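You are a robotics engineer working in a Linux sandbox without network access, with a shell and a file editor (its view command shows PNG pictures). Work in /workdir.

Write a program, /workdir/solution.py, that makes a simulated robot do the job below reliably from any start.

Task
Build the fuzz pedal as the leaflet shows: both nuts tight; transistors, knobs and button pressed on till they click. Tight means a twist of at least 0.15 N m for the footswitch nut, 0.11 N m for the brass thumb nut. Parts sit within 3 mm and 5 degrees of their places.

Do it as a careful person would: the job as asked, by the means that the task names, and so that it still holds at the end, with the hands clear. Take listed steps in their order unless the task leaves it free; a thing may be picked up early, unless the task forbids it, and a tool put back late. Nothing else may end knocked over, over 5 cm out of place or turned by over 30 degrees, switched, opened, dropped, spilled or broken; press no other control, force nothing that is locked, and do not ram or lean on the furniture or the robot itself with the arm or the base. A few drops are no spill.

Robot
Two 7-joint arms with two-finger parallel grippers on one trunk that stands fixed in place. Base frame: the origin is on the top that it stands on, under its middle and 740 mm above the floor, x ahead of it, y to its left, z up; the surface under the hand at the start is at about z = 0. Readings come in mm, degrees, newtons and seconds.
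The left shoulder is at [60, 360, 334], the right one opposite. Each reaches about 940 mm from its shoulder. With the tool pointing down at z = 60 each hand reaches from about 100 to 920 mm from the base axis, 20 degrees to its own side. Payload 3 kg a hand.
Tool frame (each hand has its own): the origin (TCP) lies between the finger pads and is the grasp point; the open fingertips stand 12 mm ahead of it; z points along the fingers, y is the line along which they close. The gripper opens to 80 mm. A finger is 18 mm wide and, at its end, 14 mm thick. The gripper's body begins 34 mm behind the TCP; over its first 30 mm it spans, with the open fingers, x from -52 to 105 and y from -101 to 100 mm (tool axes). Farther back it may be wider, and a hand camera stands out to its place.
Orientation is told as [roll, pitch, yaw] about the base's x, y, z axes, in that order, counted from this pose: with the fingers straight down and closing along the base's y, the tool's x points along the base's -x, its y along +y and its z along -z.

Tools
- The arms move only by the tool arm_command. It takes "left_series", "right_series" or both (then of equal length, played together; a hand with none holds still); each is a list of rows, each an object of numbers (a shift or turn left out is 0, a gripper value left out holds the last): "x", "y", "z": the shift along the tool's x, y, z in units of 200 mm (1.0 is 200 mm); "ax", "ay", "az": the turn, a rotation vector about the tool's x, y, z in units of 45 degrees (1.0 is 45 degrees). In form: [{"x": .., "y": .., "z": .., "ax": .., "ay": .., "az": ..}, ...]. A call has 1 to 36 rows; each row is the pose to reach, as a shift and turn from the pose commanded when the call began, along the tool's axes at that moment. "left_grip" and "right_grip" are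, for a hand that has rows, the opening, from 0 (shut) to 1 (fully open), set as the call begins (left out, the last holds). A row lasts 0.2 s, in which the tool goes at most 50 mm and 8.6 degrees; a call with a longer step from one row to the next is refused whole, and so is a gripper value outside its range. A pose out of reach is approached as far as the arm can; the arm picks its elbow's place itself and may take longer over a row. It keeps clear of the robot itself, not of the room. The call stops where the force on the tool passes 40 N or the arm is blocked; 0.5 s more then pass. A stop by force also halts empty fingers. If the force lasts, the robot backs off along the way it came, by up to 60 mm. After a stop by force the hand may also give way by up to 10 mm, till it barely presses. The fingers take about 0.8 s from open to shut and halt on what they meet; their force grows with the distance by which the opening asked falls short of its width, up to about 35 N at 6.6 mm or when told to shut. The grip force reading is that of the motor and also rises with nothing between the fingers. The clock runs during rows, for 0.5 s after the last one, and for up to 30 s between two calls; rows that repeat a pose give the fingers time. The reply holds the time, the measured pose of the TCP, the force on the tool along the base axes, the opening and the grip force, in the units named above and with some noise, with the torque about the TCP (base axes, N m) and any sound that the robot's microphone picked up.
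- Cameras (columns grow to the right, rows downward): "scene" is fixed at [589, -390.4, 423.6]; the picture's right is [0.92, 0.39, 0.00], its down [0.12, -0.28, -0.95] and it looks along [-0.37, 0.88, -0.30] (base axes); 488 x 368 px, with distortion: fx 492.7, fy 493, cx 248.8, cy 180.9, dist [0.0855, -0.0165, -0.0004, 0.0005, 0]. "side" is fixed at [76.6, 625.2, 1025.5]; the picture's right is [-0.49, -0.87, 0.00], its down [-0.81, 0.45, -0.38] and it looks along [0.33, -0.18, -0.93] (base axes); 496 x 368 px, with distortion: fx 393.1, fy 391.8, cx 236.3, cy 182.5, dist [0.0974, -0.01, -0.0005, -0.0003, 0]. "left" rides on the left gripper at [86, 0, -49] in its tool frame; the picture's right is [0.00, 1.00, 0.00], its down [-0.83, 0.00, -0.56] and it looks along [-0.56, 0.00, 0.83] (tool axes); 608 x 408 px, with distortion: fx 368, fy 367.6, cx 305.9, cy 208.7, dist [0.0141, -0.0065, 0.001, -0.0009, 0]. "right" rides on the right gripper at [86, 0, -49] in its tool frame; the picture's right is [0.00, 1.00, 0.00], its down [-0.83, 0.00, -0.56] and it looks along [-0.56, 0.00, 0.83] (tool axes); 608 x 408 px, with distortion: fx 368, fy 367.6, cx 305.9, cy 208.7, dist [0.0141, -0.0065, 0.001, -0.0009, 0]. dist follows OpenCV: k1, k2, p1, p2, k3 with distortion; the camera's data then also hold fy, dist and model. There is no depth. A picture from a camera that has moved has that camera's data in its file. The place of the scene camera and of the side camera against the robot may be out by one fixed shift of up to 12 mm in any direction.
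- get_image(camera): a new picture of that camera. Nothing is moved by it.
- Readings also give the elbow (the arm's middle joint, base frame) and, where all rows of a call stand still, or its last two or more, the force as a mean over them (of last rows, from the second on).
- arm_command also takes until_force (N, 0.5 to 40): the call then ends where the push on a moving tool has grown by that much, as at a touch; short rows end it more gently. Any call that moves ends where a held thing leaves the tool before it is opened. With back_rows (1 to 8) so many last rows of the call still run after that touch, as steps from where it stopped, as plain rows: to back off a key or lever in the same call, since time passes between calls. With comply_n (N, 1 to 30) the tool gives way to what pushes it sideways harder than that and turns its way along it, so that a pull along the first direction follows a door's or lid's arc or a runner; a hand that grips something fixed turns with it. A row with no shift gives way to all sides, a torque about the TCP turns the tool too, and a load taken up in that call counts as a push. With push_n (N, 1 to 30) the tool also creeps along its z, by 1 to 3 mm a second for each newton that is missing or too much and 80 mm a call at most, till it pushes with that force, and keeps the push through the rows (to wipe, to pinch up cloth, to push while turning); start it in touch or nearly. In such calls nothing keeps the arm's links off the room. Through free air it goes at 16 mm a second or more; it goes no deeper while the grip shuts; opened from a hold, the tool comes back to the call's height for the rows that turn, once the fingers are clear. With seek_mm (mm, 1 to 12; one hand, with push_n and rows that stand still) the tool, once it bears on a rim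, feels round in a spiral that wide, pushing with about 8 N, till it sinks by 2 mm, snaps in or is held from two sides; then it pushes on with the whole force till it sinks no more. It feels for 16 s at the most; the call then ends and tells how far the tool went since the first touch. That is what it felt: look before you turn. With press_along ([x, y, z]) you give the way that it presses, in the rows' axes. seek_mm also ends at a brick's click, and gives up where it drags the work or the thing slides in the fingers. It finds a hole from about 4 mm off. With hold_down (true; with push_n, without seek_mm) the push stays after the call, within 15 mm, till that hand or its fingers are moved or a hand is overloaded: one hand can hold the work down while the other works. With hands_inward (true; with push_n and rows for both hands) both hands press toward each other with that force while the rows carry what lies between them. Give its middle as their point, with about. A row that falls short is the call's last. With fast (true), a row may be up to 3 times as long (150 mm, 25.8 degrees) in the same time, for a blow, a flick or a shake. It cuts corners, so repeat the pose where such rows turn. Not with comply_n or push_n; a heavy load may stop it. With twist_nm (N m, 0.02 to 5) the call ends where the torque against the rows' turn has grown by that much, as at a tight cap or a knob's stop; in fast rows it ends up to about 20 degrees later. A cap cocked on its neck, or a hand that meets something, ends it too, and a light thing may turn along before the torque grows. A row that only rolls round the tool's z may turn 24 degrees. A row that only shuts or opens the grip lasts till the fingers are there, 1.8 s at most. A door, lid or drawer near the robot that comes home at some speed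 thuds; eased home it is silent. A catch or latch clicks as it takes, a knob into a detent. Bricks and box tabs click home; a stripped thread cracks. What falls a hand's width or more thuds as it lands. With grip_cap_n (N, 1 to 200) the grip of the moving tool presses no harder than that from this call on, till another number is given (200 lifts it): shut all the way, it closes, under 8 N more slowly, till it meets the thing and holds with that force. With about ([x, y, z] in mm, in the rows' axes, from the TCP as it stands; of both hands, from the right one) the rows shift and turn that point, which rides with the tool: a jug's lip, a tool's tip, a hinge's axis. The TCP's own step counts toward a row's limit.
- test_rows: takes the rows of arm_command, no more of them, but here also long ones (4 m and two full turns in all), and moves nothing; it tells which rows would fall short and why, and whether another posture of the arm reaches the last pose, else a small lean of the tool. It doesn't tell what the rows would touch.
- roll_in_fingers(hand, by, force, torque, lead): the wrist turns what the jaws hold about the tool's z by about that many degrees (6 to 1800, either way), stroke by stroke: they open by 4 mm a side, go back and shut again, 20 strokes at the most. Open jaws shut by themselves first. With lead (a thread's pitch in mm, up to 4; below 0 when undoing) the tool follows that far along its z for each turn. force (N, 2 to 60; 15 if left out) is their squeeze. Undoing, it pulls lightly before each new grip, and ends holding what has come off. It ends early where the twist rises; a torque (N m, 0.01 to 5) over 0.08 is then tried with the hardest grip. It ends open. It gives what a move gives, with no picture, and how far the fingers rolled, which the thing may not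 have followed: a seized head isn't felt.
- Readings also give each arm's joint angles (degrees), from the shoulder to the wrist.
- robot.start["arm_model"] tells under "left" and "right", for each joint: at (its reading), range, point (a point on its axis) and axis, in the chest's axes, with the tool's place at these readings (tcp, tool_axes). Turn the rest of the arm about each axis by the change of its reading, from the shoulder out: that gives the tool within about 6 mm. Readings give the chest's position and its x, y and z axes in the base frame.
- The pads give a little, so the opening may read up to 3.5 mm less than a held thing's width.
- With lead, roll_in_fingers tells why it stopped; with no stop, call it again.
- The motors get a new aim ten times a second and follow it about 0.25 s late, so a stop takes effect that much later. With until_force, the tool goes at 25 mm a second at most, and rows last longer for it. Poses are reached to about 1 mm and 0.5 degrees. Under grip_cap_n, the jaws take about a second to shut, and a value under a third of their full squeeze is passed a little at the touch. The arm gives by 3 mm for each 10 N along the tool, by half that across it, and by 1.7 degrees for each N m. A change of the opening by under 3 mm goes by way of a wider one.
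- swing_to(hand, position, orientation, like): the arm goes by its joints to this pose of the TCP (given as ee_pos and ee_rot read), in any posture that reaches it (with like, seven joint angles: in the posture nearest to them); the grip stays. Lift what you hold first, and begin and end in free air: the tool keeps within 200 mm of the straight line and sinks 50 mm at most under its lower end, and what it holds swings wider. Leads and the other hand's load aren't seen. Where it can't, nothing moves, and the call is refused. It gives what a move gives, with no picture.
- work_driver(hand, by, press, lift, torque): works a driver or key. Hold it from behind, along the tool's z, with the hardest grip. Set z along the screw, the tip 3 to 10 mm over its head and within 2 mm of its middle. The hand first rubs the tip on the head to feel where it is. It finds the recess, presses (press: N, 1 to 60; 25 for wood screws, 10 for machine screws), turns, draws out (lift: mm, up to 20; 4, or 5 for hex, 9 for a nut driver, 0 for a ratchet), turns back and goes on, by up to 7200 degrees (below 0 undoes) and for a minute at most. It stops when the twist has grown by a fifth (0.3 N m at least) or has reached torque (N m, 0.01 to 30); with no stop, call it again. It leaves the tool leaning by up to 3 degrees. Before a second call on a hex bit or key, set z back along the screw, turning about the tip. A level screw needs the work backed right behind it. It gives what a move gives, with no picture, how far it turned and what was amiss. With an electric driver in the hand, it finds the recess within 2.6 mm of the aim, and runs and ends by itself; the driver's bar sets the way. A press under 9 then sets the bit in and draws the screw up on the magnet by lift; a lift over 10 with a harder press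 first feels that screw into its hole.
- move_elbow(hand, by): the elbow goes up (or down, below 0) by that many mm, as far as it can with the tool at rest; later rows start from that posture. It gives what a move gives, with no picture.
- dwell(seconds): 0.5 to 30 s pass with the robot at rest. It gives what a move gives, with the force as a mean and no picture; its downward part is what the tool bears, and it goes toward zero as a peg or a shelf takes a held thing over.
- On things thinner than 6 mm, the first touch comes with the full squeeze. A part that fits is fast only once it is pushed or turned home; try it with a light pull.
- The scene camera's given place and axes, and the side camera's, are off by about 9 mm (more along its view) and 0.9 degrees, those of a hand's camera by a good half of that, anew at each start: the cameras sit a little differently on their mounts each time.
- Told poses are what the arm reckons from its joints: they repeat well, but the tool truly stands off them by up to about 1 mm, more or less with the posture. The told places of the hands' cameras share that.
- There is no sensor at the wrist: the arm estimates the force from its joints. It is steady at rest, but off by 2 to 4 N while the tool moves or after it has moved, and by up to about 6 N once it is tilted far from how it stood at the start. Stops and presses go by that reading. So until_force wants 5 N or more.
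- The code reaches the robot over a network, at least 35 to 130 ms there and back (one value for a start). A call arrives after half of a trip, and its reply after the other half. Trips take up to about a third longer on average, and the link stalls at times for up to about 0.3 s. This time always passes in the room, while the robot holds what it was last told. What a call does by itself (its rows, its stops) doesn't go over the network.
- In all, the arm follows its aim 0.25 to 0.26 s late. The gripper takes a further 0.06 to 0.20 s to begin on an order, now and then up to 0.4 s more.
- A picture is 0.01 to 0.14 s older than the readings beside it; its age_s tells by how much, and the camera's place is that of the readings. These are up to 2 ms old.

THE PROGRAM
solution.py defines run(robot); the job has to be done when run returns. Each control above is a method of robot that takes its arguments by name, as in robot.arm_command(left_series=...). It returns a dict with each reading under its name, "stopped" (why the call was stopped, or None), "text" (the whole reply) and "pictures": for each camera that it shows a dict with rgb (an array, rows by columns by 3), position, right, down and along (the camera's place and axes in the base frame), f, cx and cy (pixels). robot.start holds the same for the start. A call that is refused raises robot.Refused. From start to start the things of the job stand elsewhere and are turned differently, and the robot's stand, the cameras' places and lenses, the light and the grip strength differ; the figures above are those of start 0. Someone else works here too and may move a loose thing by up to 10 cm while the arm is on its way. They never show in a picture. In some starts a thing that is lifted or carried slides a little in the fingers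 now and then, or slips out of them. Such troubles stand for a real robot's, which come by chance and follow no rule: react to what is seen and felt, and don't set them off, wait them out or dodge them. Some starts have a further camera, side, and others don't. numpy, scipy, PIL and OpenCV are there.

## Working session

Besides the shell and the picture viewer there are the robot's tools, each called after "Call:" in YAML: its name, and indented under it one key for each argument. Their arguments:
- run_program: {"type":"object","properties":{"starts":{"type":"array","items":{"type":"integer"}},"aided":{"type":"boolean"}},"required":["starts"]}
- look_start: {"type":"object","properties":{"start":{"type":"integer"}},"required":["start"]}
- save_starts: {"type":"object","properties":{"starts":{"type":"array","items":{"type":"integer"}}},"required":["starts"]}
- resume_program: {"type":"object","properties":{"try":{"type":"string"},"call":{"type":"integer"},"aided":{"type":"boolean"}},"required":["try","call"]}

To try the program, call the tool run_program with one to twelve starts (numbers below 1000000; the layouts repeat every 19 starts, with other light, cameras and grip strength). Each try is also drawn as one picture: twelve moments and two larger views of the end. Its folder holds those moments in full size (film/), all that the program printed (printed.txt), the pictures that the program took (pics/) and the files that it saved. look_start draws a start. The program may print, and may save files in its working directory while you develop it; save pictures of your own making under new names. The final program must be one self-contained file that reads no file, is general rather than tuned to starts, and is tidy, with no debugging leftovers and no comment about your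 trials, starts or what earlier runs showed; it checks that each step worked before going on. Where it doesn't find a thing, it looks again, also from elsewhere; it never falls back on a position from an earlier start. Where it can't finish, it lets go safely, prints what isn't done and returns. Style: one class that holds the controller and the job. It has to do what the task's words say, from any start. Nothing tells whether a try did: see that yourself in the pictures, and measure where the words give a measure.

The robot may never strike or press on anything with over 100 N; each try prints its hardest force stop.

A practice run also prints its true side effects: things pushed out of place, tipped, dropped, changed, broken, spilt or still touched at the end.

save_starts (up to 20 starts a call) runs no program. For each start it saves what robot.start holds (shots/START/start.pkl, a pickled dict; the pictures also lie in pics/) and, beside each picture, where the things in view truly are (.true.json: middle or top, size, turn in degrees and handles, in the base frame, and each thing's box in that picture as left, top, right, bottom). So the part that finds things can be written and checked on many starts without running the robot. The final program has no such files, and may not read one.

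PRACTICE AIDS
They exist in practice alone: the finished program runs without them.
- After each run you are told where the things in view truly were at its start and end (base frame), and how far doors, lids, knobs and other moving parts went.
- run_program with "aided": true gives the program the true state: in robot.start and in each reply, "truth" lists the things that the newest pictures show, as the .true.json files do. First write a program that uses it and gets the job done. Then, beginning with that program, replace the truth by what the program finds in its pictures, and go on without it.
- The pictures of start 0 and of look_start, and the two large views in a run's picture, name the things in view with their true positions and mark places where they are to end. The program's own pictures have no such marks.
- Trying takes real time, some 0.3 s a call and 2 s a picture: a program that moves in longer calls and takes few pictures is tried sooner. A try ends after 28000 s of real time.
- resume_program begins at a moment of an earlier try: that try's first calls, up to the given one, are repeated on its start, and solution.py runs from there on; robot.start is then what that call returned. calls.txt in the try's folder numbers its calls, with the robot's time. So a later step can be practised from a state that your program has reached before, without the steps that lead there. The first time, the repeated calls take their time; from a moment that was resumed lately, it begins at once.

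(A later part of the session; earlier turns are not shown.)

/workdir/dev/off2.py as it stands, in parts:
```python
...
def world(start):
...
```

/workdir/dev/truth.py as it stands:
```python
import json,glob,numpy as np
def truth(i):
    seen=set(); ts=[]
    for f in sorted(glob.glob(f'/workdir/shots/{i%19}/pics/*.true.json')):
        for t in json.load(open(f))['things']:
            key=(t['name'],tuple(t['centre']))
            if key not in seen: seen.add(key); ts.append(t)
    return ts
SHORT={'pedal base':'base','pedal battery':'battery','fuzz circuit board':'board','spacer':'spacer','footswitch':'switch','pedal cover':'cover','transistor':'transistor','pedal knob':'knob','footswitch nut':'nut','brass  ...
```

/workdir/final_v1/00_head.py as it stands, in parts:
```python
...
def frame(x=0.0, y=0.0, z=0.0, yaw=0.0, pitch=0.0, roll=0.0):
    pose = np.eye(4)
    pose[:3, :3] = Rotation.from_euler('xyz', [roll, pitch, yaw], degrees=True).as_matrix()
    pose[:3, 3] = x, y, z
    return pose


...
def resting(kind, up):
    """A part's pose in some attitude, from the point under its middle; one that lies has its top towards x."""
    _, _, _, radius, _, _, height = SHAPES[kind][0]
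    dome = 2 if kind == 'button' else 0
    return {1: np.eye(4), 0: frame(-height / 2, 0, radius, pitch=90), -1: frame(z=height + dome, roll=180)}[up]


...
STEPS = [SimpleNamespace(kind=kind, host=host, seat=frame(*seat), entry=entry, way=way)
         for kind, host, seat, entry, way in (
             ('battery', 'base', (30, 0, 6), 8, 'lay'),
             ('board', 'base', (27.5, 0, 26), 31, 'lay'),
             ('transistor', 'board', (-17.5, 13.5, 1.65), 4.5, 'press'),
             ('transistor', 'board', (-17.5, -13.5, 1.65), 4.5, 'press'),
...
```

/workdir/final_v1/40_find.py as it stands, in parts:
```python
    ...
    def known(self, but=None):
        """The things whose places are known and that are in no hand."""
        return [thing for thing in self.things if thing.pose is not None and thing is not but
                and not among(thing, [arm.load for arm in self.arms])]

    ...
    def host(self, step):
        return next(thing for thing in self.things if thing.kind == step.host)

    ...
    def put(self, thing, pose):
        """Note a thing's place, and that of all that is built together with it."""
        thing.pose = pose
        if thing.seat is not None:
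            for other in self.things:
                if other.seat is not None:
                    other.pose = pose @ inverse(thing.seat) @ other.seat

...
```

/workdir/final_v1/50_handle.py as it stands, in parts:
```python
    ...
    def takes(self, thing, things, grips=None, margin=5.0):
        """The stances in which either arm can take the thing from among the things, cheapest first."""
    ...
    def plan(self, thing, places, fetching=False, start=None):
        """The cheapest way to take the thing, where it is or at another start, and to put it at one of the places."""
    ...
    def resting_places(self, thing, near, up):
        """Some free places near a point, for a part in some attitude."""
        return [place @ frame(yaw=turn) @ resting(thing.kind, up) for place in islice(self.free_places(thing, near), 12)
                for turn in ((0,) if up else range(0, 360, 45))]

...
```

```bash
cd /workdir; cat final/40_find*.py; sed -n '/def __init__/,$p' final/00_head*.py
```

```text
    # ---------------------------------------------------------------- what is known

    def known(self, but=None):
        """The things whose places are known and that are in no hand."""
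        return [thing for thing in self.things if thing.pose is not None and thing is not but
                and not among(thing, [arm.load for arm in self.arms])]

    def loose(self):
        return [thing for thing in self.known() if thing.kind in HOLDS and thing.seat is None]

    def built(self):
        return [thing for thing in self.known() if thing.seat is not None]

    def strangers(self):
        return [thing for thing in self.things if thing.kind not in HOLDS]

    def host(self, step):
        return next(thing for thing in self.things if thing.kind == step.host)

    def missing(self):
        """The parts to look for: the lost loose ones, and the topmost large one of a lost pedal."""
        lost = [thing for thing in self.things if thing.pose is None and thing.kind in HOLDS]
        built = [thing for kind in LARGE for thing in lost if thing.kind == kind and thing.seat is not None]
        return built[:1] + [thing for thing in lost if thing.seat is None]

    def put(self, thing, pose):
        """Note a thing's place, and that of all that is built together with it."""
        thing.pose = pose
        if thing.seat is not None:
            for other in self.things:
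                if other.seat is not None:
                    other.pose = pose @ inverse(thing.seat) @ other.seat

    def lose(self, thing, near=None):
        """Forget where a thing is, with all that is built together with it."""
        near = thing.pose[:3, 3] if near is None else near
        for other in self.things:
            if other is thing or (other.seat is not None and thing.seat is not None):
                other.pose, other.near, other.misfits = None, near, 0

    # ---------------------------------------------------------------- finding the room

    def step_between(self, views, one, other, measure, full):
        """For each row of points, how much of it shows a step in a measure of colour from one side to the other."""
        total = 0
        for view in views:
            (first, seen), (second, seen_too) = self.colours(view, one), self.colours(view, other)
            total += (np.clip((measure(second) - measure(first)) / full, -1, 1) * seen * seen_too).mean(-1)
        return total

    def find_wall(self, views):
        """Find the line where the grey table ends before the blue wall."""
        def blueness(rgb):
            return (rgb[..., 2] - rgb[..., 0]) / (rgb.sum(-1) + 30)

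        ends = np.arange(480.0, 1100, 1.5)
        edge = np.stack(np.broadcast_arrays(np.arange(150.0, 620, 10), ends[:, None], 0), -1)
        steps = sum(self.step_between(views, edge - (0, gap, 0), edge + (0, gap, 0), blueness, 0.08)
                    for gap in (2.5, 8, 30))
        self.wall = ends[steps.argmax()] + WALL_GAP

    def find_leaflet(self, views):
        """Find the bright leaflet that leans on the table: first anywhere ahead, then finely."""
        def brightness(rgb):
            return np.log(rgb.sum(-1) + 20)

        def border(inset):
            slope, half = np.array([np.sin(LEAFLET_LEAN), 0, np.cos(LEAFLET_LEAN)]), LEAFLET_HALF_WIDTH - inset
            return np.array([slope * inset + (0, across, 0) for across in np.linspace(-200, 200, 30)]
                            + [slope * up + (0, side * half, 0) for side in BOTH for up in np.linspace(10, 280, 15)])

        best = (530, self.wall - 420, 0)
        for spans, pitches, inset in (((120, 200, 6), (8, 8, 3), 7), ((12, 16, 3), (2, 2, 1), 3)):
            axes = [np.arange(middle - span, middle + span + 0.1, pitch)
                    for middle, span, pitch in zip(best, spans, pitches)]
            places = np.stack(np.meshgrid(*axes), -1).reshape(-1, 3)
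            poses = np.array([frame(yaw=yaw) for yaw in axes[2]])[np.searchsorted(axes[2], places[:, 2])]
            poses[:, :2, 3] = places[:, :2]
            steps = self.step_between(views, carry(poses, border(-inset)), carry(poses, border(inset)), brightness, 0.3)
            best = places[steps.argmax()]
        self.leaflet = frame(best[0] - 3, best[1], 0, best[2])

    def look_round(self):
        """Raise the hands over all that stands on the table, then take pictures of the wall and the leaflet."""
        left, views = self.arms[0], []
        for arm in self.arms:
            self.move(arm, frame(z=max(0, 400 - arm.pose[2, 3])) @ arm.aim)
            if arm.pose[0, 3] > 560:
                self.move(arm, frame(560 - arm.pose[0, 3]) @ arm.aim)
        self.wall = max(self.wall, left.pose[1, 3] + 115)
        for yaw in (0, 90):
            poses = [frame(x, y, z, yaw + turn) @ DOWN for x in (330, 380) for y in (250, 300) for z in (400, 440)
                     for turn in (-10, 0, 10)]
            if self.go(left, poses) is not None:
                views.append(self.look(left))
        if not views:
            raise RuntimeError('the hand could not look round')
        return views

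    # ---------------------------------------------------------------- finding the parts

    def table_spots(self, middle=None, radius=np.inf):
        """Spots of the table where parts may lie; one lost near a given point may also lie beside the guitar."""
        width = WORK_WIDTH if middle is None else WORK_WIDTH + 110
        spots = np.array([(x, y, 8.0) for x in np.arange(20, self.leaflet[0, 3] + 80, 25)
                          for y in np.arange(self.wall - 30, self.wall - width, -25)])
        near = True if middle is None else length(spots[:, :2] - middle[:2]) < radius
        return spots[(self.room_gap(spots) > 8) & near]

    @staticmethod
    def aimed(arm, target, spot, yaw, lean):
        """The tool pose, so turned and leant, from which the target lies at a spot of the camera's frame."""
        pose = frame(yaw=yaw) @ DOWN @ frame(pitch=lean)
        return frame(*(target - carry(pose @ arm.camera, np.array(spot, float)))) @ pose

    def outlooks(self, arm, spots, turn):
        """Postures from which to look at the spots, each with the spots that it shows and from which side."""
        cells, view = np.unique(np.round(spots[:, :2] / 120), axis=0) * 120, self.blank(arm)
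        poses = [self.aimed(arm, np.r_[cell, 0], (0, -45, 310), yaw + turn, lean)
                 for cell in cells for yaw in range(0, 360, 45) for lean in (8, 26)]
        for cost, number, posture in self.options(arm, poses, margin=25):
            view.tool = poses[number]
            eye = self.camera(view)[:3, 3]
            seen = self.framed(view, self.project(view, spots) * (1, 1.2), 22) & (length(spots - eye) < 1.5 * eye[2])
            seen[seen] = self.open_to(eye, spots[seen])
            sides = (eye - spots) / length(eye - spots)[:, None]
            yield SimpleNamespace(arm=arm, posture=posture, cost=cost, seen=seen, sides=sides)

    def survey(self, spots, turn=0):
        """Take pictures till nearly all of the spots have been seen from two sides."""
        def gain(choice):
            known = np.zeros(len(spots))
            for old in taken:
                known += old.seen * np.clip(length(old.sides - choice.sides) / 0.5, 0.2, 0.55)
            worth = (choice.seen * np.where(known == 0, 2, known < 0.6)).sum()
            effort = 4 + 0.5 * choice.cost + length(choice.posture - choice.arm.q) + 2 * self.idle(choice.arm)
            return worth / effort if worth > 7 else 0

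        choices, taken, views = [choice for arm in self.arms for choice in self.outlooks(arm, spots, turn)], [], []
        while len(views) < 16 and any(gains := [gain(choice) for choice in choices]):
            best = choices.pop(int(np.argmax(gains)))
            if self.travel(best.arm, best.posture):
                taken.append(best)
                views.append(self.look(best.arm))
        return views

    def ways_to_rest(self, thing, spots):
        """How a thing may rest near the spots: on which points, in which attitude, and what colours it then shows.

        A small part that was once lost may also lie on its side or on top of a large one.
        """
        kind, level = thing.kind, np.eye(4)
        table, paint = spots * (1, 1, 0), PAINT[kind]
        if thing.seat is not None and any(other.seat is not None for other in self.things if other is not self.base):
            ways = [(table + (0, 0, thing.seat[2, 3]), level, paint)]
        else:
            ways = [(table, level, paint + PAINT_ALONE[kind])]
        if thing.near is not None and kind not in LARGE:
            tops = [self.top_of(other) for other in self.known()
                    if other.kind in LARGE and length(other.pose[:3, 3] - spots).min() < 60]
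            ways += [(points, level, paint) for points in tops]
            if kind in BLIND_HOLES:
                ways.append((table, resting(kind, -1), paint + PAINT_ALONE[kind][:1]))
            if kind != 'battery':
                rest, colour = resting(kind, 0), paint[0][0]
                long, wide, middle = -2 * rest[0, 3], 2 * rest[2, 3], rest[2, 3]
                paint = [(colour, rim(0, 0, 3, middle)), (colour, box(0, 0, long - 4, wide - 5, middle, middle))]
                ways += [(table, rest, paint + [('not ' + colour, box(0, 0, long + 14, wide + 14, middle, middle))])]
                ways += [(points, rest, paint) for points in tops]
        return [SimpleNamespace(kind=kind, points=points, rest=rest, paint=paint) for points, rest, paint in ways]

    @staticmethod
    def top_of(thing):
        _, _, _, a, b, _, top = SHAPES[thing.kind][0]
        points = [(x, y, top) for x in np.arange(12 - a, a, 20) for y in np.arange(12 - b, b, 20)]
        return carry(thing.pose, np.array(points))

    def painted(self, view, way, poses, least=0.0):
        """How well the picture has the colours of a thing that rests in some way at each of the poses."""
        scores, grounds = np.ones(len(poses)), poses @ inverse(way.rest)
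        for colour, patch in way.paint:
            points, live = self.edges([patch], max(patch[3] / 4, 4))[:, :3], scores > least
            scores[live] *= 0.1 + 0.9 * self.tinted(view, colour, carry(grounds[live], points)).mean(-1)
        return scores

    def proposals(self, view, way):
        """The poses at which the picture looks most like a thing that rests in some way, with their scores."""
        colour, (_, x, y, radius, _, z, _) = way.paint[0]
        angular, spots = way.kind in SYMMETRY, way.points + (0, 0, 8)
        turns = range(0, 360 // len(SYMMETRY[way.kind]), 6) if angular else (0,)
        turns = turns if attitude(way.rest) else range(0, 180, 15)
        steps = np.arange(-12, 12.1, 4 if angular else 2)
        shown = self.in_sight(view, spots) & self.open_to(self.camera(view)[:3, 3], spots)
        points = (way.points[shown, None] + [(u, v, 0) for u in steps for v in steps]).reshape(-1, 3)
        for u, v in ((radius, 0), (0, radius)):
            sure = self.tinted(view, colour, points[:, None] + [(u, v, z), (-u, -v, z)])
            points = points[sure.max(1, initial=0) > 0.55]
        points = points[::len(points) * len(turns) // 30000 + 1]
        poses = np.tile([frame(yaw=turn) @ frame(-x, -y) @ way.rest for turn in turns], (len(points), 1, 1))
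        poses[:, :3, 3] += np.repeat(points, len(turns), 0)
        scores, found = self.painted(view, way, poses, 0.2), []
        while len(found) < (3 if angular else 6) and scores.max(initial=0) > 0.2:
            best = poses[scores.argmax()]
            found.append((scores.max(), best))
            scores[length(poses[:, :3, 3] - best[:3, 3]) < 16] = 0
        return found

    def judge(self, way, pose, views):
        """Fit a thing near the pose in each view that shows it; gives it with a score (0 to 1) for its likeness."""
        thing, results, label = SimpleNamespace(kind=way.kind, pose=pose, score=0.0), [], 0.0
        middle = carry(pose, np.array([[0, 0, 8.0]]))
        for view in views:
            along, eye = self.camera(view)[:3, 2:].T
            if not (self.framed(view, self.project(view, middle), 14) & self.in_sight(view, middle + (0, 0, 4))
                    & self.open_to(eye, middle))[0]:
                continue
            thing.pose, rough = pose, not view.arm.calibrated
            self.search(view, thing, 6 + 12 * rough, depths=DEPTH_ERRORS if rough and thing.kind in LARGE else (0,))
            spread = self.sliding(thing, 3, 8 * rough, 3)
            share, count = self.fit([thing], [view], spread, reaches=(3 + 3 * rough, 2, 1.5))
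            paint = self.painted(view, way, thing.pose[None])[0]
            grounded = frame(*along * (pose[2, 3] - thing.pose[2, 3]) / along[2]) @ thing.pose
            results.append((share * np.sqrt(paint), (count + 1) / length(eye - middle[0]) ** 2, grounded))
            if thing.kind == 'battery':
                reds = self.colours(view, carry(thing.pose, np.array([LABEL, LABEL * (-1, -1, 1)])))[0][..., 0].sum(1)
                label += share * (reds[0] - reds[1]) / (reds.sum() + 1)
        if results:
            scores, weights, poses = map(np.array, zip(*results))
            best, votes = poses[np.argmax(scores ** 3 * weights)], weights * scores + 1e-12
            thing.pose = best @ frame(yaw=180 * (label < 0))
            thing.score = np.average(scores, weights=votes) * len(scores) / (len(scores) + 0.3)
            if all(view.arm.calibrated for view in views):
                thing.score /= 1 + (np.average(length(poses[:, :2, 3] - best[:2, 3]), weights=votes) / 7) ** 2
        return thing

    def overlaps(self, thing):
        """Whether a known thing at the same level takes up the place of this one."""
        def ground(one):
            return one.pose @ inverse(resting(one.kind, attitude(one.pose)))

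        for other in self.known(thing):
            level = 1 if thing.kind in LARGE or other.kind in LARGE else 5
            for one, two in ((thing, other), (other, thing)):
                form, _, _, a, b, _, _ = SHAPES[one.kind][0]
                x, y, z = np.abs((inverse(ground(one)) @ ground(two))[:3, 3])
                if z < level and (solid(x - a, y - b) if form == 'box' else np.hypot(x, y) - a) < 4:
                    return True
        return False

    def sightings(self, thing, views, spots):
        """The things like this one that the views may show near the spots or, if it was lost, in the next seat."""
        found = []
        for way in self.ways_to_rest(thing, spots):
            proposals = sorted((each for view in views for each in self.proposals(view, way)), key=lambda p: -p[0])
            grounds, most = [], 10 if len(way.points) > 30 and attitude(way.rest) else 4
            for _, pose in proposals:
                ground, scale = pose @ inverse(way.rest), (1, 1, 1, 0, 0, 0.5 * abs(pose[2, 2]))
                if (len(grounds) < most and not self.overlaps(model(way.kind, pose))
                        and all(length(offset(ground, old) * scale) > 9 for old in grounds)):
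                    grounds.append(ground)
            turns = (0,) if attitude(way.rest) else range(0, 360, 30)
            found += [self.judge(way, each @ frame(yaw=turn) @ way.rest, views) for each in grounds for turn in turns]
        step = self.todo[0]
        if thing.near is not None and thing.kind == step.kind and self.host(step).pose is not None:
            way = SimpleNamespace(kind=thing.kind, rest=np.eye(4), paint=PAINT[thing.kind])
            seat = self.host(step).pose @ step.seat
            found += [self.judge(way, seat @ frame(z=rise), views) for rise in SEAT_RISES[step.way]]
        return found

    def orient_pedal(self, cover, views):
        """Turn a closed pedal end for end if all that is built into it fits the views better that way."""
        def agreement(pose):
            self.put(cover, pose)
            return sum(self.match(view, part, part.pose)[0] for view in views for part in self.built())

        self.put(cover, max((cover.pose, cover.pose @ frame(yaw=180)), key=agreement))

    def detect(self, things, views, spots):
        """Give a pose to those of the things that the views show near the spots, the large ones first."""
        for kinds in (LARGE, ('battery', 'footswitch'), PAINT.keys() - SYMMETRY.keys()):
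            wanted = {thing.kind: thing for thing in things if thing.kind in kinds and thing.pose is None}
            sightings = [each for thing in wanted.values() for each in self.sightings(thing, views, spots)]
            for sighting in sorted(sightings, key=lambda each: -each.score):
                thing = next((thing for thing in things if thing.kind == sighting.kind and thing.pose is None), None)
                if thing and sighting.score > 0.4 and not self.overlaps(sighting):
                    self.put(thing, sighting.pose)
                    if thing.kind == 'cover' and thing.seat is not None:
                        self.orient_pedal(thing, views)

    def find_all(self):
        """Look the whole table over, and calibrate the cameras on a large part."""
        far = self.look_round()
        self.find_wall(far)
        self.find_leaflet(far)
        spots = self.table_spots()
        close = self.survey(spots)
        self.detect([thing for thing in self.things if thing.kind in LARGE], close, spots)
        for arm in sorted(self.arms, key=self.idle):
            if any(view.arm is arm for view in close):
                self.calibrate(arm, close)
        self.find_wall(far + close)
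        self.find_leaflet(far + close)
        for thing in self.things:
            thing.pose = None
        self.detect(self.things, close, spots)

    def find_missing(self):
        """Look for lost parts: round where they were, all over the table, and at last as if no part were known.

        A nut that is lost on its thread may have turned the pedal, which is then looked for as well.
        """
        kind = self.todo[0].kind
        if kind in TIGHT and self.base.pose is not None and any(thing.kind == kind for thing in self.missing()):
            self.lose(self.base)
        for radius, turn, afresh in ((135, 0, False), (np.inf, 15, False), (np.inf, 30, True)):
            if not self.missing():
                return
            for thing in self.things:
                if afresh and thing.kind in HOLDS and thing.pose is not None:
                    self.lose(thing)
            spots = np.unique(np.vstack([self.table_spots(thing.near, radius) for thing in self.missing()]), axis=0)
            views = self.survey(spots, turn)
            self.detect(self.missing() + self.strangers(), views, spots)
        if self.missing():
            raise RuntimeError(f'the {self.missing()[0].kind} is nowhere to be seen')

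    # ---------------------------------------------------------------- measuring

    def calibration_poses(self, arm, thing, wanted):
        """Three tool poses for each of the wanted views of a thing."""
        middle = carry(thing.pose, np.array([0, 0, 25.0 if thing.kind in LARGE else 10.0]))
        return [self.aimed(arm, middle, spot, yaw + turn, lean) for yaw, lean, spot in wanted for turn in (-25, 0, 25)]

    def align(self, things, views):
        """Fit each thing in each view by itself, then shift the camera till the views agree; False if they do not."""
        arm, camera, known, guides = views[0].arm, views[0].arm.camera, [thing.pose for thing in things], {}
        for number, thing in enumerate(things):
            for view in (view for view in views if len(self.outline(view, thing)[0]) > 120):
                self.search(view, thing, 28, (-4, 0, 4), DEPTH_ERRORS)
                share, count = self.fit([thing], [view], (8, 8, 8, 0.7, 0.7, 3), reaches=(10, 6, 4, 2.5, 1.5))
                if share > 0.65 and count > 120:
                    guides[number, id(view)] = inverse(view.tool @ camera) @ thing.pose
                thing.pose = known[number]
        tools = {id(view): view.tool for view in views}
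        sides = [[tools[key][:3, 1] for each, key in guides if each == number] for number in range(len(things))]
        if not any(len(each) >= 4 and length(np.mean(each, 0)) < 0.85 for each in sides):
            return False
        self.fit(things, views, (20, 20, 0, 0, 0, 5), (8, 8, 8, 1, 1, 1), (160, 60, 20, 12), guides)
        errors = [length(offset(things[number].pose, tools[key] @ arm.camera @ guide)[:3])
                  for (number, key), guide in guides.items()]
        if np.median(errors) < 3:
            return True
        arm.camera = camera
        for thing, pose in zip(things, known):
            thing.pose = pose
        return False

    def calibrate(self, arm, earlier=()):
        """Find how the camera sits on the hand, from earlier views and from new ones all round a large part."""
        def merit(thing):
            options = self.options(arm, self.calibration_poses(arm, thing, CALIBRATION_VIEWS))
            return len({each[1] // 3 for each in options}) + 2 * (thing.kind == 'cover') + 2 * (thing.kind in LARGE)

        things = [thing for thing in self.known() if thing.kind in SYMMETRY]
        views = [view for view in earlier if view.arm is arm]
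        for target in sorted(things, key=merit, reverse=True)[:3]:
            wanted = list(CALIBRATION_VIEWS)
            while wanted and (number := self.go(arm, self.calibration_poses(arm, target, wanted))) is not None:
                wanted.pop(number // 3)
                views.append(self.look(arm))
            if views and self.align(things, views):
                arm.calibrated, arm.misses = True, 0
                return

    @staticmethod
    def guesses(thing):
        """The poses in which a thing may rest; a round one that was lost may be tipped otherwise than it seemed."""
        if thing.near is None or thing.misfits or thing.kind in SYMMETRY:
            return [thing.pose]
        up = attitude(thing.pose)
        ground = thing.pose @ inverse(resting(thing.kind, up))
        return ([ground @ resting(thing.kind, end) for end in (BOTH if thing.kind in BLIND_HOLES else [up or 1])]
                + [ground @ frame(yaw=turn) @ resting(thing.kind, 0) for turn in range(-90, 90, 30)])

    def locate(self, thing, views, radius=0.0):
        """Measure a thing in close views, of which the last counts most; a setback if it is not within the radius."""
        if thing.seat is not None:
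            thing.pose = frame(z=thing.seat[2, 3] - thing.pose[2, 3]) @ thing.pose
        arm, fits = views[0].arm, []
        for pose, reach in [(thing.pose, 0.0)] + [(pose, radius) for pose in self.guesses(thing) if radius]:
            thing.pose = pose
            if reach:
                self.search(views[-1], thing, reach)
            share, count = self.fit([thing], views, self.sliding(thing, 3, 0.5, 3), reaches=(5, 3, 2, 1.5, 1.5))
            fits.append(((share - 0.3) * count, share if count >= 20 else 0.0, thing.pose))
        _, share, thing.pose = max(fits, key=lambda each: each[0])
        if len(views) > 1 and len(self.outline(views[-1], thing)[0]) >= 40:
            share, _ = self.fit([thing], views[-1:], self.sliding(thing, 1.5, 0.1, 1), reaches=(6, 4, 2.5, 1.5, 1.5))
        if share < 0.38:
            arm.misses += 1
            self.lose(thing)
            raise RuntimeError(f'the {thing.kind} is not where it was')
        if len(views) > 1:
            arm.misses = 0
        self.put(thing, thing.pose)

    def swivel(self, view, thing, axis):
        """Measure a thing again that may have turned about an upright axis; gives the share of its edges found."""
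        turns = np.arange(-45, 46, 1.5)
        poses = [turned(thing.pose, axis, turn) for turn in turns]
        merits = [self.match(view, thing, pose, tolerance=1)[0] for pose in poses] - np.abs(turns) / 500
        thing.pose = poses[merits.argmax()]
        return self.fit([thing], [view], self.sliding(thing, 2, 0, 3), reaches=(5, 3, 2, 1.5, 1.5))[0]

    def vantage(self, arm, posture, thing):
        """Of the postures beside this one, the one from which the thing shows best, with no load hanging over it."""
        tool, view = self.links(arm, posture)[0, 7], self.blank(arm)
        shifts = np.array([(-back, aside, 0) for back in (0, 35, 70, 105, -60) for aside in (0, -55, 55, -110, 110)])
        poses = np.array([frame(*carry(frame(yaw=heading(tool)), shift)) @ tool for shift in shifts])
        postures, reached = self.follow(arm, np.tile(posture, (len(poses), 1)), poses)
        usable = reached & (np.abs(postures - posture).max(1) < 0.6) & (self.arm_gap(arm, postures) > 15)
        merits = usable * (1 - length(shifts * (1, 1.5, 0) + (35, 0, 0)) / 400)
        outskirts = np.add(SHAPES[thing.kind][0][3:5], 12)
        for number in np.flatnonzero(merits):
            view.tool = poses[number]
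            over = arm.load and (np.abs((inverse(thing.pose) @ view.tool)[:2, 3]) < outskirts).all()
            merits[number] *= len(self.outline(view, thing, step=3)[0]) * (0.6 if over else 1)
        return postures[merits.argmax()] if merits.any() else posture

    def check_grip(self, arm, view):
        """A setback if the held part has slid or turned in the fingers, so that it is put down and taken afresh."""
        thing, known = arm.load, view.tool @ arm.load.grip
        thing.pose, fits, may_swivel = known, [], thing.kind == 'board'
        before, _ = self.fit([thing], [view], (0.3, 0.3, 0.3, 0, 0, 0), reaches=(2, 1.5))
        slides = np.array([(x, 0, z) for x in np.arange(-3, 3.1, 0.5) for z in np.arange(-1, 10, 0.5)])
        shifts, pinch = slides @ view.tool[:3, :3].T, np.abs(thing.grip[1, :3])
        for turn in (0, -3, 3) if may_swivel else (0,):
            for tilt in (0, -4, 4) if thing.kind in SYMMETRY else (0,):
                pose = view.tool @ frame(yaw=turn, pitch=tilt) @ thing.grip
                merits = self.match(view, thing, pose, shifts) - length(slides * (0.03, 0, 0.01))
                thing.pose = frame(*shifts[merits.argmax()]) @ pose
                share, count = self.fit([thing], [view], np.r_[0.6 - 0.4 * pinch, 3 * pinch + (0, 0, 2 * may_swivel)])
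                fits.append((share - 0.01 * abs(tilt) if count > 20 else 0.0, thing.pose))
        share, thing.pose = max(fits, key=lambda each: each[0])
        points, pixels, normals = self.outline(view, thing)
        moved = length(carry(thing.pose, points) - carry(known, points)).max(initial=0)
        shown = np.abs(((pixels - self.project(view, carry(known, points))) * normals).sum(1)).max(initial=0)
        if share > max(before + 0.15, 0.4) and moved > 2.2 and shown > 5 and self.whim < 3:
            thing.slide = moved
            raise RuntimeError(f'the {thing.kind} has slid in the fingers')

    def __init__(self, robot):
        self.robot = robot
        self.wall, self.leaflet = CLOSEST_WALL, frame(*CLOSEST_LEAFLET)
        self.things = [SimpleNamespace(kind=kind, pose=None, seat=None, near=None, misfits=0)
                       for kind in ['base'] + [step.kind for step in STEPS] + STRANGERS]
        self.base = self.things[0]
        self.base.seat = np.eye(4)
        self.random, self.whim = np.random.default_rng(1), 0.0
        self.known_edges, self.fittings, self.reserved = {}, [], []
        self.todo, self.resumed = list(STEPS), None
        self.arms = [self.make_arm(hand) for hand in HANDS]
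```

```bash
cd /workdir; cat dev/off2.py; cat dev/t5b.py; tail -60 runs/074_start218/calls.txt | cut -c1-220; ls runs/074_start218/pics | tail -20
```

```text
import pickle,glob,sys,time,json
exec(''.join(open(f).read() for f in sorted(glob.glob('/workdir/final/*.py'))))
exec(open('/workdir/dev/truth.py').read())
np.set_printoptions(suppress=True, precision=2, linewidth=200)
KIND={'pedal base':'base','pedal battery':'battery','fuzz circuit board':'board','spacer':'spacer','footswitch':'footswitch','pedal cover':'cover','transistor':'transistor','pedal knob':'knob','footswitch nut':'footswitch nut','brass thumb nut':'thumb nut','footswitch button':'button'}
def builder(start):
    class R: Refused=KeyError
    R.start=pickle.load(open(f'/workdir/shots/{start%19}/start.pkl','rb'))
    return PedalBuilder(R)
def overlay(b,view,things,zoom=2,crop=None):
    im=cv2.resize(np.clip(view.raw if hasattr(view,'raw') else view.rgb,0,255).astype(np.uint8)[...,::-1].copy(),None,fx=zoom,fy=zoom,interpolation=cv2.INTER_CUBIC)
    allp=[]
    for t in things:
        P,uv,n=b.outline(view,t)
        if len(P)<2: continue
        d,w=b.nearest_edges(view,uv,n,1.5); allp.append(uv)
        for p,a,c in zip((uv+.5)*zoom-.5,d,w): cv2.circle(im,(int(round(p[0])),int(round(p[1]))),1 if zoom>1.5 else 0,(255,0,255) if c>.3 and abs(a)<.9 else (255,255,0),-1)
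    if crop:
        c=(np.vstack(allp).min(0)+np.vstack(allp).max(0))/2*zoom if allp else (300*zoom,200*zoom)
        im=cv2.getRectSubPix(im,crop,(float(int(c[0]))+.5,float(int(c[1]))+.5))
    return im
def sheet(T,cols,out='/workdir/pics/s.png'):
    T=list(T)
    while len(T)%cols: T.append(T[0]*0)
    cv2.imwrite(out,np.vstack([np.hstack(T[r:r+cols]) for r in range(0,len(T),cols)]))
def shot(b,run,i):
    d=pickle.load(open(glob.glob(f'/workdir/runs/{run}*/shot_{i:03d}.pkl')[0],'rb'))
    arm=b.arms[d['arm']=='right']; arm.pose=d['pose']; arm.gap=d['gap']; arm.camera=d['camera']
    b.things=[SimpleNamespace(**t) for t in d['things']]; b.base=b.things[0]; arm.load=None
    for t,l in zip(b.things,d['load']):
        if l: arm.load=t; t.pose=arm.pose@t.grip
    v=b.make_view(arm,d['pic']); v.raw=d['pic']['rgb']; v.truth=d['truth']; return v
def world(start):
    b=builder(start); T=truth(start); s=start%19; b.things=[]
    for d in sorted(glob.glob('/workdir/runs/02[78]_start*/survey.pkl')):
        if int(d.split('start')[1].split('/')[0])%19==s:
            T=T+[t for t in pickle.load(open(d,'rb'))['truth'] if not any(u['name']==t['name'] and length(np.subtract(u['centre'],t['centre']))<8 for u in T)]
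    b.wall={2:648,17:648,0:848,18:848}.get(s,548)
    for t in T:
        if t['name']=='pedal leaflet': b.leaflet=frame(*t['centre'][:2],0,t['yaw']+90)@frame(-96.5)
        if t['name'] in KIND: b.things.append(SimpleNamespace(kind=KIND[t['name']],pose=frame(t['centre'][0],t['centre'][1],0,t['yaw']+90),seat=None,near=None,misfits=0))
    b.things.sort(key=lambda t:t.kind!='base'); b.base=b.things[0]; b.base.seat=np.eye(4)
    b.things+=[SimpleNamespace(kind=k,pose=frame(x,b.wall-684),seat=None) for k,x in zip(STRANGERS,(235,300,365,436))]
    if s==0: b.leaflet=frame(513,568,0,1)
    if s==2: b.leaflet=frame(525,270.5,0,0)
    for a in b.arms: a.calibrated=True
    return b
SEATS=[('battery',30,0,6),('board',27.5,0,26),('transistor',10,13.5,27.65),('transistor',10,-13.5,27.65),('spacer',-14,0,27.65),('spacer',70,0,27.65),('footswitch',-62,0,18),('cover',0,0,6),('thumb nut',70,0,49),('footswitch nut',-62,0,49),('knob',38,14.5,50),('knob',38,-14.5,50),('button',-62,0,60)]
def survey_data(start):
    d=glob.glob(f'/workdir/runs/*_start{start}/survey.pkl')[-1][:-11]; S=pickle.load(open(d+'/survey.pkl','rb'))
    class R: Refused=KeyError
    R.start=pickle.load(open(d+'/start.pkl','rb')); b=PedalBuilder(R); b.wall,b.leaflet=S['wall'],S['leaflet']; views=[]
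    b.cams0=[a.camera for a in b.arms]
    for f in sorted(glob.glob(d+'/shot_*.pkl'))[:S['n']]:
        s=pickle.load(open(f,'rb')); arm=b.arms[s['arm']=='right']; arm.pose=s['pose']; arm.gap=s['gap']
        v=b.make_view(arm,s['pic']); v.raw=s['pic']['rgb']; views.append(v)
    for a,c,k in zip(b.arms,S['cams'],S['cal']): a.camera,a.calibrated=c,k
    K={**KIND,'control knob':'guitar knob','switch tip':'guitar switch tip'}
    b.true=[SimpleNamespace(kind=K[t['name']],pose=frame(*t['centre'][:2],0,t['yaw']+90)) for t in S['truth'] if t['name'] in K]
    b.all_true=S['truth']
    return b,views
exec(open('/workdir/dev/off2.py').read())
class Mock(PedalBuilder):
    def trace(self,*w):
        if w[0]=='SETBACK': self.out.append(f'\n   SETBACK {w[1]}\n  ')
    def travel(self,arm,goal):
        o=self.other(arm); o.q=o.parked
        p=self.route(arm,goal)
        if p is None: self.out.append('NOWAY'); arm.refused.append(goal); return False
        if arm.load:
            tr=self.links(arm,np.vstack([np.linspace(a,b,12) for a,b in zip(p,p[1:])]))[:,7]
            tilt=np.degrees(np.arccos((tr@arm.load.grip)[:,2,2].min())); z=(tr@arm.load.grip)[:,2,3].max()
            if tilt>15 or z>200: self.out.append(f'(tilt{tilt:.0f} z{z:.0f})')
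        arm.q=goal; arm.pose=arm.aim=self.links(arm,goal)[0,7]; return True
    def pick(self,plan):
        t,arm=plan.thing,plan.take.arm; self.put(t,plan.take.place); self.reach(arm,self.vantage(arm,plan.take.posture,t)); arm.q=plan.take.posture
        t.grip=inverse(plan.take.grip.pose); t.origin=t.pose; arm.load=t; arm.gap=t.width=plan.take.grip.width; self.last=plan
    def set_down(self,arm,places):
        s=self.placings(arm,places)
        if not s: raise RuntimeError('no placing')
        self.reach(arm,s[0].posture); t,arm.load=arm.load,None; g=self.last.take.grip.pose
        self.out.append(f'\n   shift {t.kind} {t.pose[:2,3].round()} {heading(t.pose):.0f} -> {s[0].place[:2,3].round()} {heading(s[0].place):.0f} {arm.name} c{self.last.cost:.0f} lean {np.degrees(np.arccos(-g[2,2])):.0f} at {g[:3,3].round()}\n  '); self.put(t,s[0].place)
    def come_to(self,t,st):
        self.reach(st.arm,self.vantage(st.arm,st.posture,t)); st.arm.q=st.posture; st.arm.aim=st.tool; self.out.append(f'RAKE {t.kind} {st.arm.name} c{st.cost:.0f} {offset(np.eye(4),st.grip.pose).round()} lean {np.degrees(np.arccos(-st.tool[2,2])):.0f}')
    def move(self,*a,**k): pass
    def set_fingers(self,*a): pass
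    def find_missing(self): pass
    def recover(self):
        for a in self.arms:
            if a.load: t,a.load=a.load,None; self.put(t,t.origin)
    def do_step(self,step):
        if step is STEPS[0]: self.lay_out()
        arm=self.fetch(step); t=arm.load; host=self.host(step); S=self.placings(arm,[host.pose@step.seat])
        if not S: raise RuntimeError('no stance')
        ex=''
        if step.way=='screw':
            S=sorted(S[:8],key=lambda e:e.cost-np.ptp(self.roll_room(arm,e.posture,e.tool))/40); ex=f'/{np.ptp(self.roll_room(arm,S[0].posture,S[0].tool))}'
        self.reach(arm,self.vantage(arm,S[0].posture,host)); v=self.blank(arm); v.tool=arm.pose; n=len(self.outline(v,host)[0])
        arm.q=S[0].posture; arm.load=None; t.seat=host.seat@step.seat; self.put(host,host.pose); self.out.append(f'{arm.name[0]}{self.last.cost:.0f}{ex}'+(f'[see{n}]' if n<80 else ''))
for s in map(int,sys.argv[1:]) if sys.argv[1:] else range(19):
    b=world(s); b.__class__=Mock; b.out=[]; t0=time.time()
    for a in b.arms: a.q=a.parked
    for step in STEPS:
        if not [t for t in b.things if t.kind==step.kind and t.seat is None]: b.out.append('MISSING'); continue
        for a in b.arms: a.refused.clear()
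        ATTEMPTS=2;REPEATS=2
        if not b.persist(b.do_step,step):
            t=[t for t in b.things if t.kind==step.kind and t.seat is None][0]; b.out.append(f'FAILED {t.pose[:2,3]}'); t.seat=b.host(step).seat@step.seat; b.put(b.things[0],b.things[0].pose)
    print(s,*b.out,f'({time.time()-t0:.0f}s)',flush=True)
235 416.4 s swing_to
236 418.9 s swing_to
237 420.6 s swing_to
238 420.7 s get_image
239 422.7 s swing_to
240 422.8 s get_image
241 425.1 s swing_to
242 425.2 s get_image
243 428.5 s swing_to
244 428.6 s get_image
245 432.5 s swing_to
246 432.6 s get_image
247 434.9 s swing_to
248 435.0 s get_image
249 436.7 s swing_to
250 436.9 s get_image
251 442.6 s swing_to
252 442.8 s get_image
253 444.1 s arm_command
254 444.2 s get_image
255 445.8 s arm_command
256 447.0 s arm_command
257 447.1 s get_image
258 448.3 s arm_command
259 449.9 s swing_to
260 450.0 s get_image
261 451.9 s arm_command
262 452.1 s get_image
263 453.2 s arm_command
264 454.0 s arm_command
265 457.9 s arm_command
266 458.9 s arm_command
267 460.1 s arm_command
268 460.9 s arm_command
269 461.1 s get_image
270 463.7 s swing_to
271 466.3 s swing_to
272 468.2 s swing_to
273 469.9 s swing_to
274 469.9 s get_image
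275 471.1 s arm_command
276 471.2 s get_image
277 474.0 s arm_command
278 475.0 s arm_command
279 475.2 s get_image
280 476.5 s arm_command
281 477.6 s swing_to
282 479.4 s swing_to
283 479.5 s get_image
284 481.3 s swing_to
285 481.4 s get_image
286 483.9 s swing_to
287 484.0 s get_image
288 486.0 s swing_to
289 487.7 s swing_to
290 490.4 s swing_to
291 492.4 s swing_to
292 492.4 s get_image
293 501.5 s swing_to
294 503.5 s swing_to
289_right.json
289_right.png
291_right.json
291_right.png
298_right.json
298_right.png
304_left.json
304_left.png
306_left.json
306_left.png
309_left.json
309_left.png
313_left.json
313_left.png
315_left.json
315_left.png
317_left.json
317_left.png
323_right.json
323_right.png
```

```bash
cd /workdir; ls runs/074_start218/film runs/074_start218/pics | tr '\n' ' '; echo; sed -n 195,240p runs/074_start218/calls.txt | tr '\n' ';'; cat runs/074_start218/pics/323_right.json | head -c 800
```

```text
runs/074_start218/film: 00_0s.png 01_21s.png 02_39s.png 03_85s.png 04_137s.png 05_193s.png 06_216s.png 07_254s.png 08_314s.png 09_372s.png 10_443s.png 11_504s.png  runs/074_start218/pics: 000_left.json 000_left.png 000_right.json 000_right.png 000_scene.json 000_scene.png 000_side.json 000_side.png 007_left.json 007_left.png 009_left.json 009_left.png 012_left.json 012_left.png 014_left.json 014_left.png 016_left.json 016_left.png 019_left.json 019_left.png 021_left.json 021_left.png 024_left.json 024_left.png 026_left.json 026_left.png 028_left.json 028_left.png 031_left.json 031_left.png 034_left.json 034_left.png 036_left.json 036_left.png 039_left.json 039_left.png 041_left.json 041_left.png 044_left.json 044_left.png 046_left.json 046_left.png 049_left.json 049_left.png 051_left.json 051_left.png 054_left.json 054_left.png 057_left.json 057_left.png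 062_left.json 062_left.png 064_left.json 064_left.png 073_left.json 073_left.png 075_left.json 075_left.png 077_left.json 077_left.png 081_left.json 081_left.png 083_left.json 083_left.png 086_left.json 086_left.png 092_left.json 092_left.png 099_left.json 099_left.png 101_left.json 101_left.png 104_left.json 104_left.png 109_left.json 109_left.png 111_left.json 111_left.png 152_left.json 152_left.png 154_left.json 154_left.png 157_left.json 157_left.png 161_left.json 161_left.png 163_left.json 163_left.png 166_left.json 166_left.png 168_left.json 168_left.png 171_left.json 171_left.png 175_left.json 175_left.png 177_left.json 177_left.png 184_left.json 184_left.png 187_left.json 187_left.png 189_left.json 189_left.png 192_left.json 192_left.png 196_left.json 196_left.png 198_left.json 198_left.png 206_left.json 206_left.png 209_left.json 209_left.png 211_left.json 211_left.png 214_left.json 214_left.png 217_left.json 217_left.png 219_left.json 219_left.png 227_left.json 227_left.png 229_left.json 229_left.png 232_left.json 232_left.png 235_left.json 235_left.png 237_left.json 237_left.png 244_left.json 244_left.png 246_left.json 246_left.png 249_left.json 249_left.png 252_left.json 252_left.png 254_left.json 254_left.png 260_left.json 260_left.png 266_right.json 266_right.png 268_right.json 268_right.png 270_right.json 270_right.png 272_right.json 272_right.png 274_right.json 274_right.png 276_right.json 276_right.png 278_right.json 278_right.png 281_right.json 281_right.png 283_right.json 283_right.png 286_right.json 286_right.png 289_right.json 289_right.png 291_right.json 291_right.png 298_right.json 298_right.png 304_left.json 304_left.png 306_left.json 306_left.png 309_left.json 309_left.png 313_left.json 313_left.png 315_left.json 315_left.png 317_left.json 317_left.png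 323_right.json 323_right.png 
195 364.3 s arm_command;196 365.6 s arm_command;197 367.2 s arm_command;198 368.6 s arm_command;199 370.0 s arm_command;200 372.5 s swing_to;201 372.6 s get_image;202 375.9 s arm_command;203 376.0 s get_image;204 377.4 s arm_command;205 378.4 s arm_command;206 378.6 s get_image;207 381.9 s arm_command;208 384.3 s swing_to;209 384.4 s get_image;210 386.0 s arm_command;211 386.1 s get_image;212 387.2 s arm_command;213 388.9 s arm_command;214 390.1 s arm_command;215 391.4 s arm_command;216 393.8 s swing_to;217 393.8 s get_image;218 395.8 s arm_command;219 395.9 s get_image;220 397.5 s arm_command;221 398.7 s arm_command;222 398.8 s get_image;223 400.0 s arm_command;224 402.2 s swing_to;225 402.3 s get_image;226 404.1 s arm_command;227 404.2 s get_image;228 405.3 s arm_command;229 408.0 s arm_command;230 409.2 s arm_command;231 410.4 s arm_command;232 411.5 s arm_command;233 411.6 s get_image;234 414.3 s swing_to;235 416.4 s swing_to;236 418.9 s swing_to;237 420.6 s swing_to;238 420.7 s get_image;239 422.7 s swing_to;240 422.8 s get_image;{"position": [169.6, 66.2, 297.3], "right": [0.707, 0.7072, -0.0024], "down": [0.6346, -0.633, 0.4432], "along": [0.3119, -0.3149, -0.8964], "f": 368.0, "cx": 305.9, "cy": 208.7, "fy": 367.6, "dist": [0.0141, -0.0065, 0.001, -0.0009, 0], "model": "radial", "age_s": 0.03}
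```

```bash
cd /workdir; cat > dev/sheet.py <<'E'
import sys,cv2,numpy as np,glob
run=sys.argv[1]; T=[]
for n in sys.argv[2:]:
    f=glob.glob(f'/workdir/runs/{run}*/pics/{int(n):03d}_*.png')[0]; im=cv2.resize(cv2.imread(f),(456,306)); cv2.putText(im,f.split('/')[-1],(4,16),0,.5,(0,255,255),1); T.append(im)
while len(T)%3: T.append(T[0]*0)
cv2.imwrite('/workdir/pics/s.png',np.vstack([np.hstack(T[r:r+3]) for r in range(0,len(T),3)]))
E
python3 dev/sheet.py 074_start218 266 268 286 289 291 298 304 306 309 313 317 323; sed -n 294,330p runs/074_start218/calls.txt | tr '\n' ';'
```

```text
294 503.5 s swing_to;
```

View /workdir/pics/s.png

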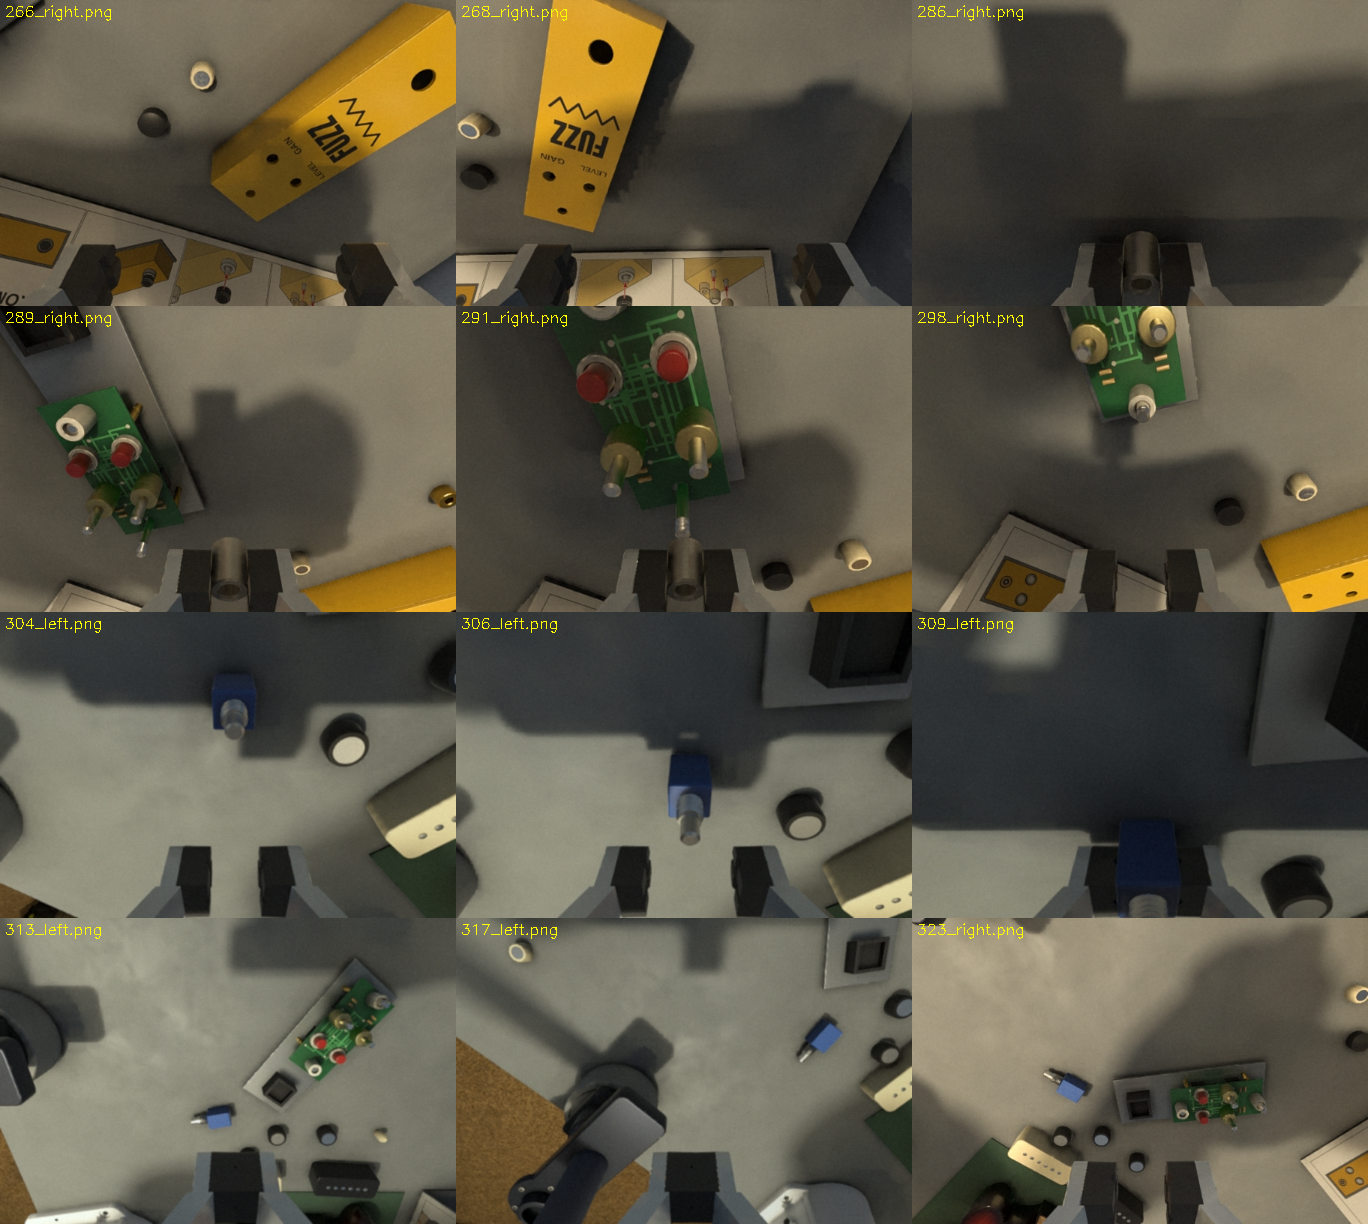

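```bash
cd /workdir; cat > dev/t60.py <<'E'
exec(open('/workdir/dev/off2.py').read())
b=world(218)
for a in b.arms: a.q=a.parked
print(b.wall,b.leaflet[:2,3])
base=b.base
# pedal as at the end of the try
yaw=np.degrees(np.arctan2(44+24,377-327)); base.pose=frame(335,-12,0,yaw)
done=[]
for step in STEPS[:6]:
    t=next(t for t in b.things if t.kind==step.kind and t.seat is None); t.seat=b.host(step).seat@step.seat
b.put(base,base.pose)
fs=next(t for t in b.things if t.kind=='footswitch')
for t in b.things: print(t.kind,t.pose[:3,3].round())
for h in (180,200,160,220):
    fs.pose=frame(225,-103,0,h)@resting('footswitch',0); fs.near=fs.pose[:3,3]
    for whim in (0,3):
        b.whim=whim; t0=time.time()
        tk=b.takes(fs,b.known(fs)); 
        def way(start): 
            p=b.plan(fs,b.resting_places(fs,start[:3,3],1)[:4],start=start); return None if p is None else round(p.cost,1)
        print(h,whim,len(tk),way(fs.pose),[way(p) for p in b.resting_places(fs,fs.pose[:3,3],0)[:24]],round(time.time()-t0))
E
python3 dev/t60.py
```

```text
548 [523.51 238.32]
base [335. -12.   0.]
battery [353.  12.   6.]
board [351.  10.  26.]
spacer [327. -23.  28.]
spacer [376.  44.  28.]
footswitch [206. -71.   0.]
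cover [356. 280.   0.]
transistor [330.   4.  28.]
knob [363. 187.   0.]
transistor [352. -12.  28.]
knob [ 69. 172.   0.]
footswitch nut [217. 359.   0.]
thumb nut [238. 218.   0.]
button [415. 166.   0.]
guitar knob [ 235. -136.    0.]
guitar knob [ 300. -136.    0.]
guitar knob [ 365. -136.    0.]
guitar switch tip [ 436. -136.    0.]
180 0 0 None [None, np.float64(4.0), np.float64(5.6), None, np.float64(6.4), None, np.float64(5.2), None, np.float64(4.6), np.float64(5.2), np.float64(3.6), None, None, None, None, None, None, None, None, np.float64(4.4), None, np.float64(6.1), None, None] 2
180 3 0 None [None, np.float64(6.2), np.float64(7.7), None, np.float64(10.3), None, np.float64(8.2), None, np.float64(9.2), np.float64(8.6), np.float64(5.3), np.float64(6.4), None, np.float64(7.2), None, None, None, None, None, np.float64(5.0), None, np.float64(10.1), None, None] 2
200 0 0 None [None, np.float64(4.0), np.float64(5.6), None, np.float64(6.4), None, np.float64(5.2), None, np.float64(4.6), np.float64(5.2), np.float64(3.6), None, None, None, None, None, None, None, None, np.float64(4.4), None, np.float64(6.1), None, None] 2
200 3 0 None [None, np.float64(6.3), np.float64(8.5), None, np.float64(9.4), None, np.float64(8.4), None, np.float64(5.4), np.float64(6.6), np.float64(4.9), np.float64(7.5), None, np.float64(8.8), None, None, None, None, None, np.float64(8.2), None, np.float64(8.2), None, None] 2
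160 0 4 None [None, np.float64(4.0), np.float64(5.6), None, np.float64(6.4), None, np.float64(5.2), None, np.float64(4.6), np.float64(5.2), np.float64(3.6), None, None, None, None, None, None, None, None, np.float64(4.4), None, np.float64(6.1), None, None] 2
160 3 4 None [None, np.float64(6.7), np.float64(9.0), None, np.float64(9.9), None, np.float64(9.0), None, np.float64(6.1), np.float64(7.7), np.float64(6.1), np.float64(8.0), None, np.float64(10.4), None, None, None, None, None, np.float64(6.5), None, np.float64(8.2), None, None] 2
220 0 0 None [None, np.float64(4.0), np.float64(5.6), None, np.float64(6.4), None, np.float64(5.2), None, np.float64(4.6), np.float64(5.2), np.float64(3.6), None, None, None, None, None, None, None, None, np.float64(4.4), None, np.float64(6.1), None, None] 1
220 3 0 None [None, np.float64(5.7), np.float64(7.8), None, np.float64(8.6), None, np.float64(9.2), None, np.float64(8.0), np.float64(7.7), np.float64(5.8), np.float64(7.9), None, np.float64(10.1), None, None, None, None, None, np.float64(6.0), None, np.float64(9.5), None, None] 2
```

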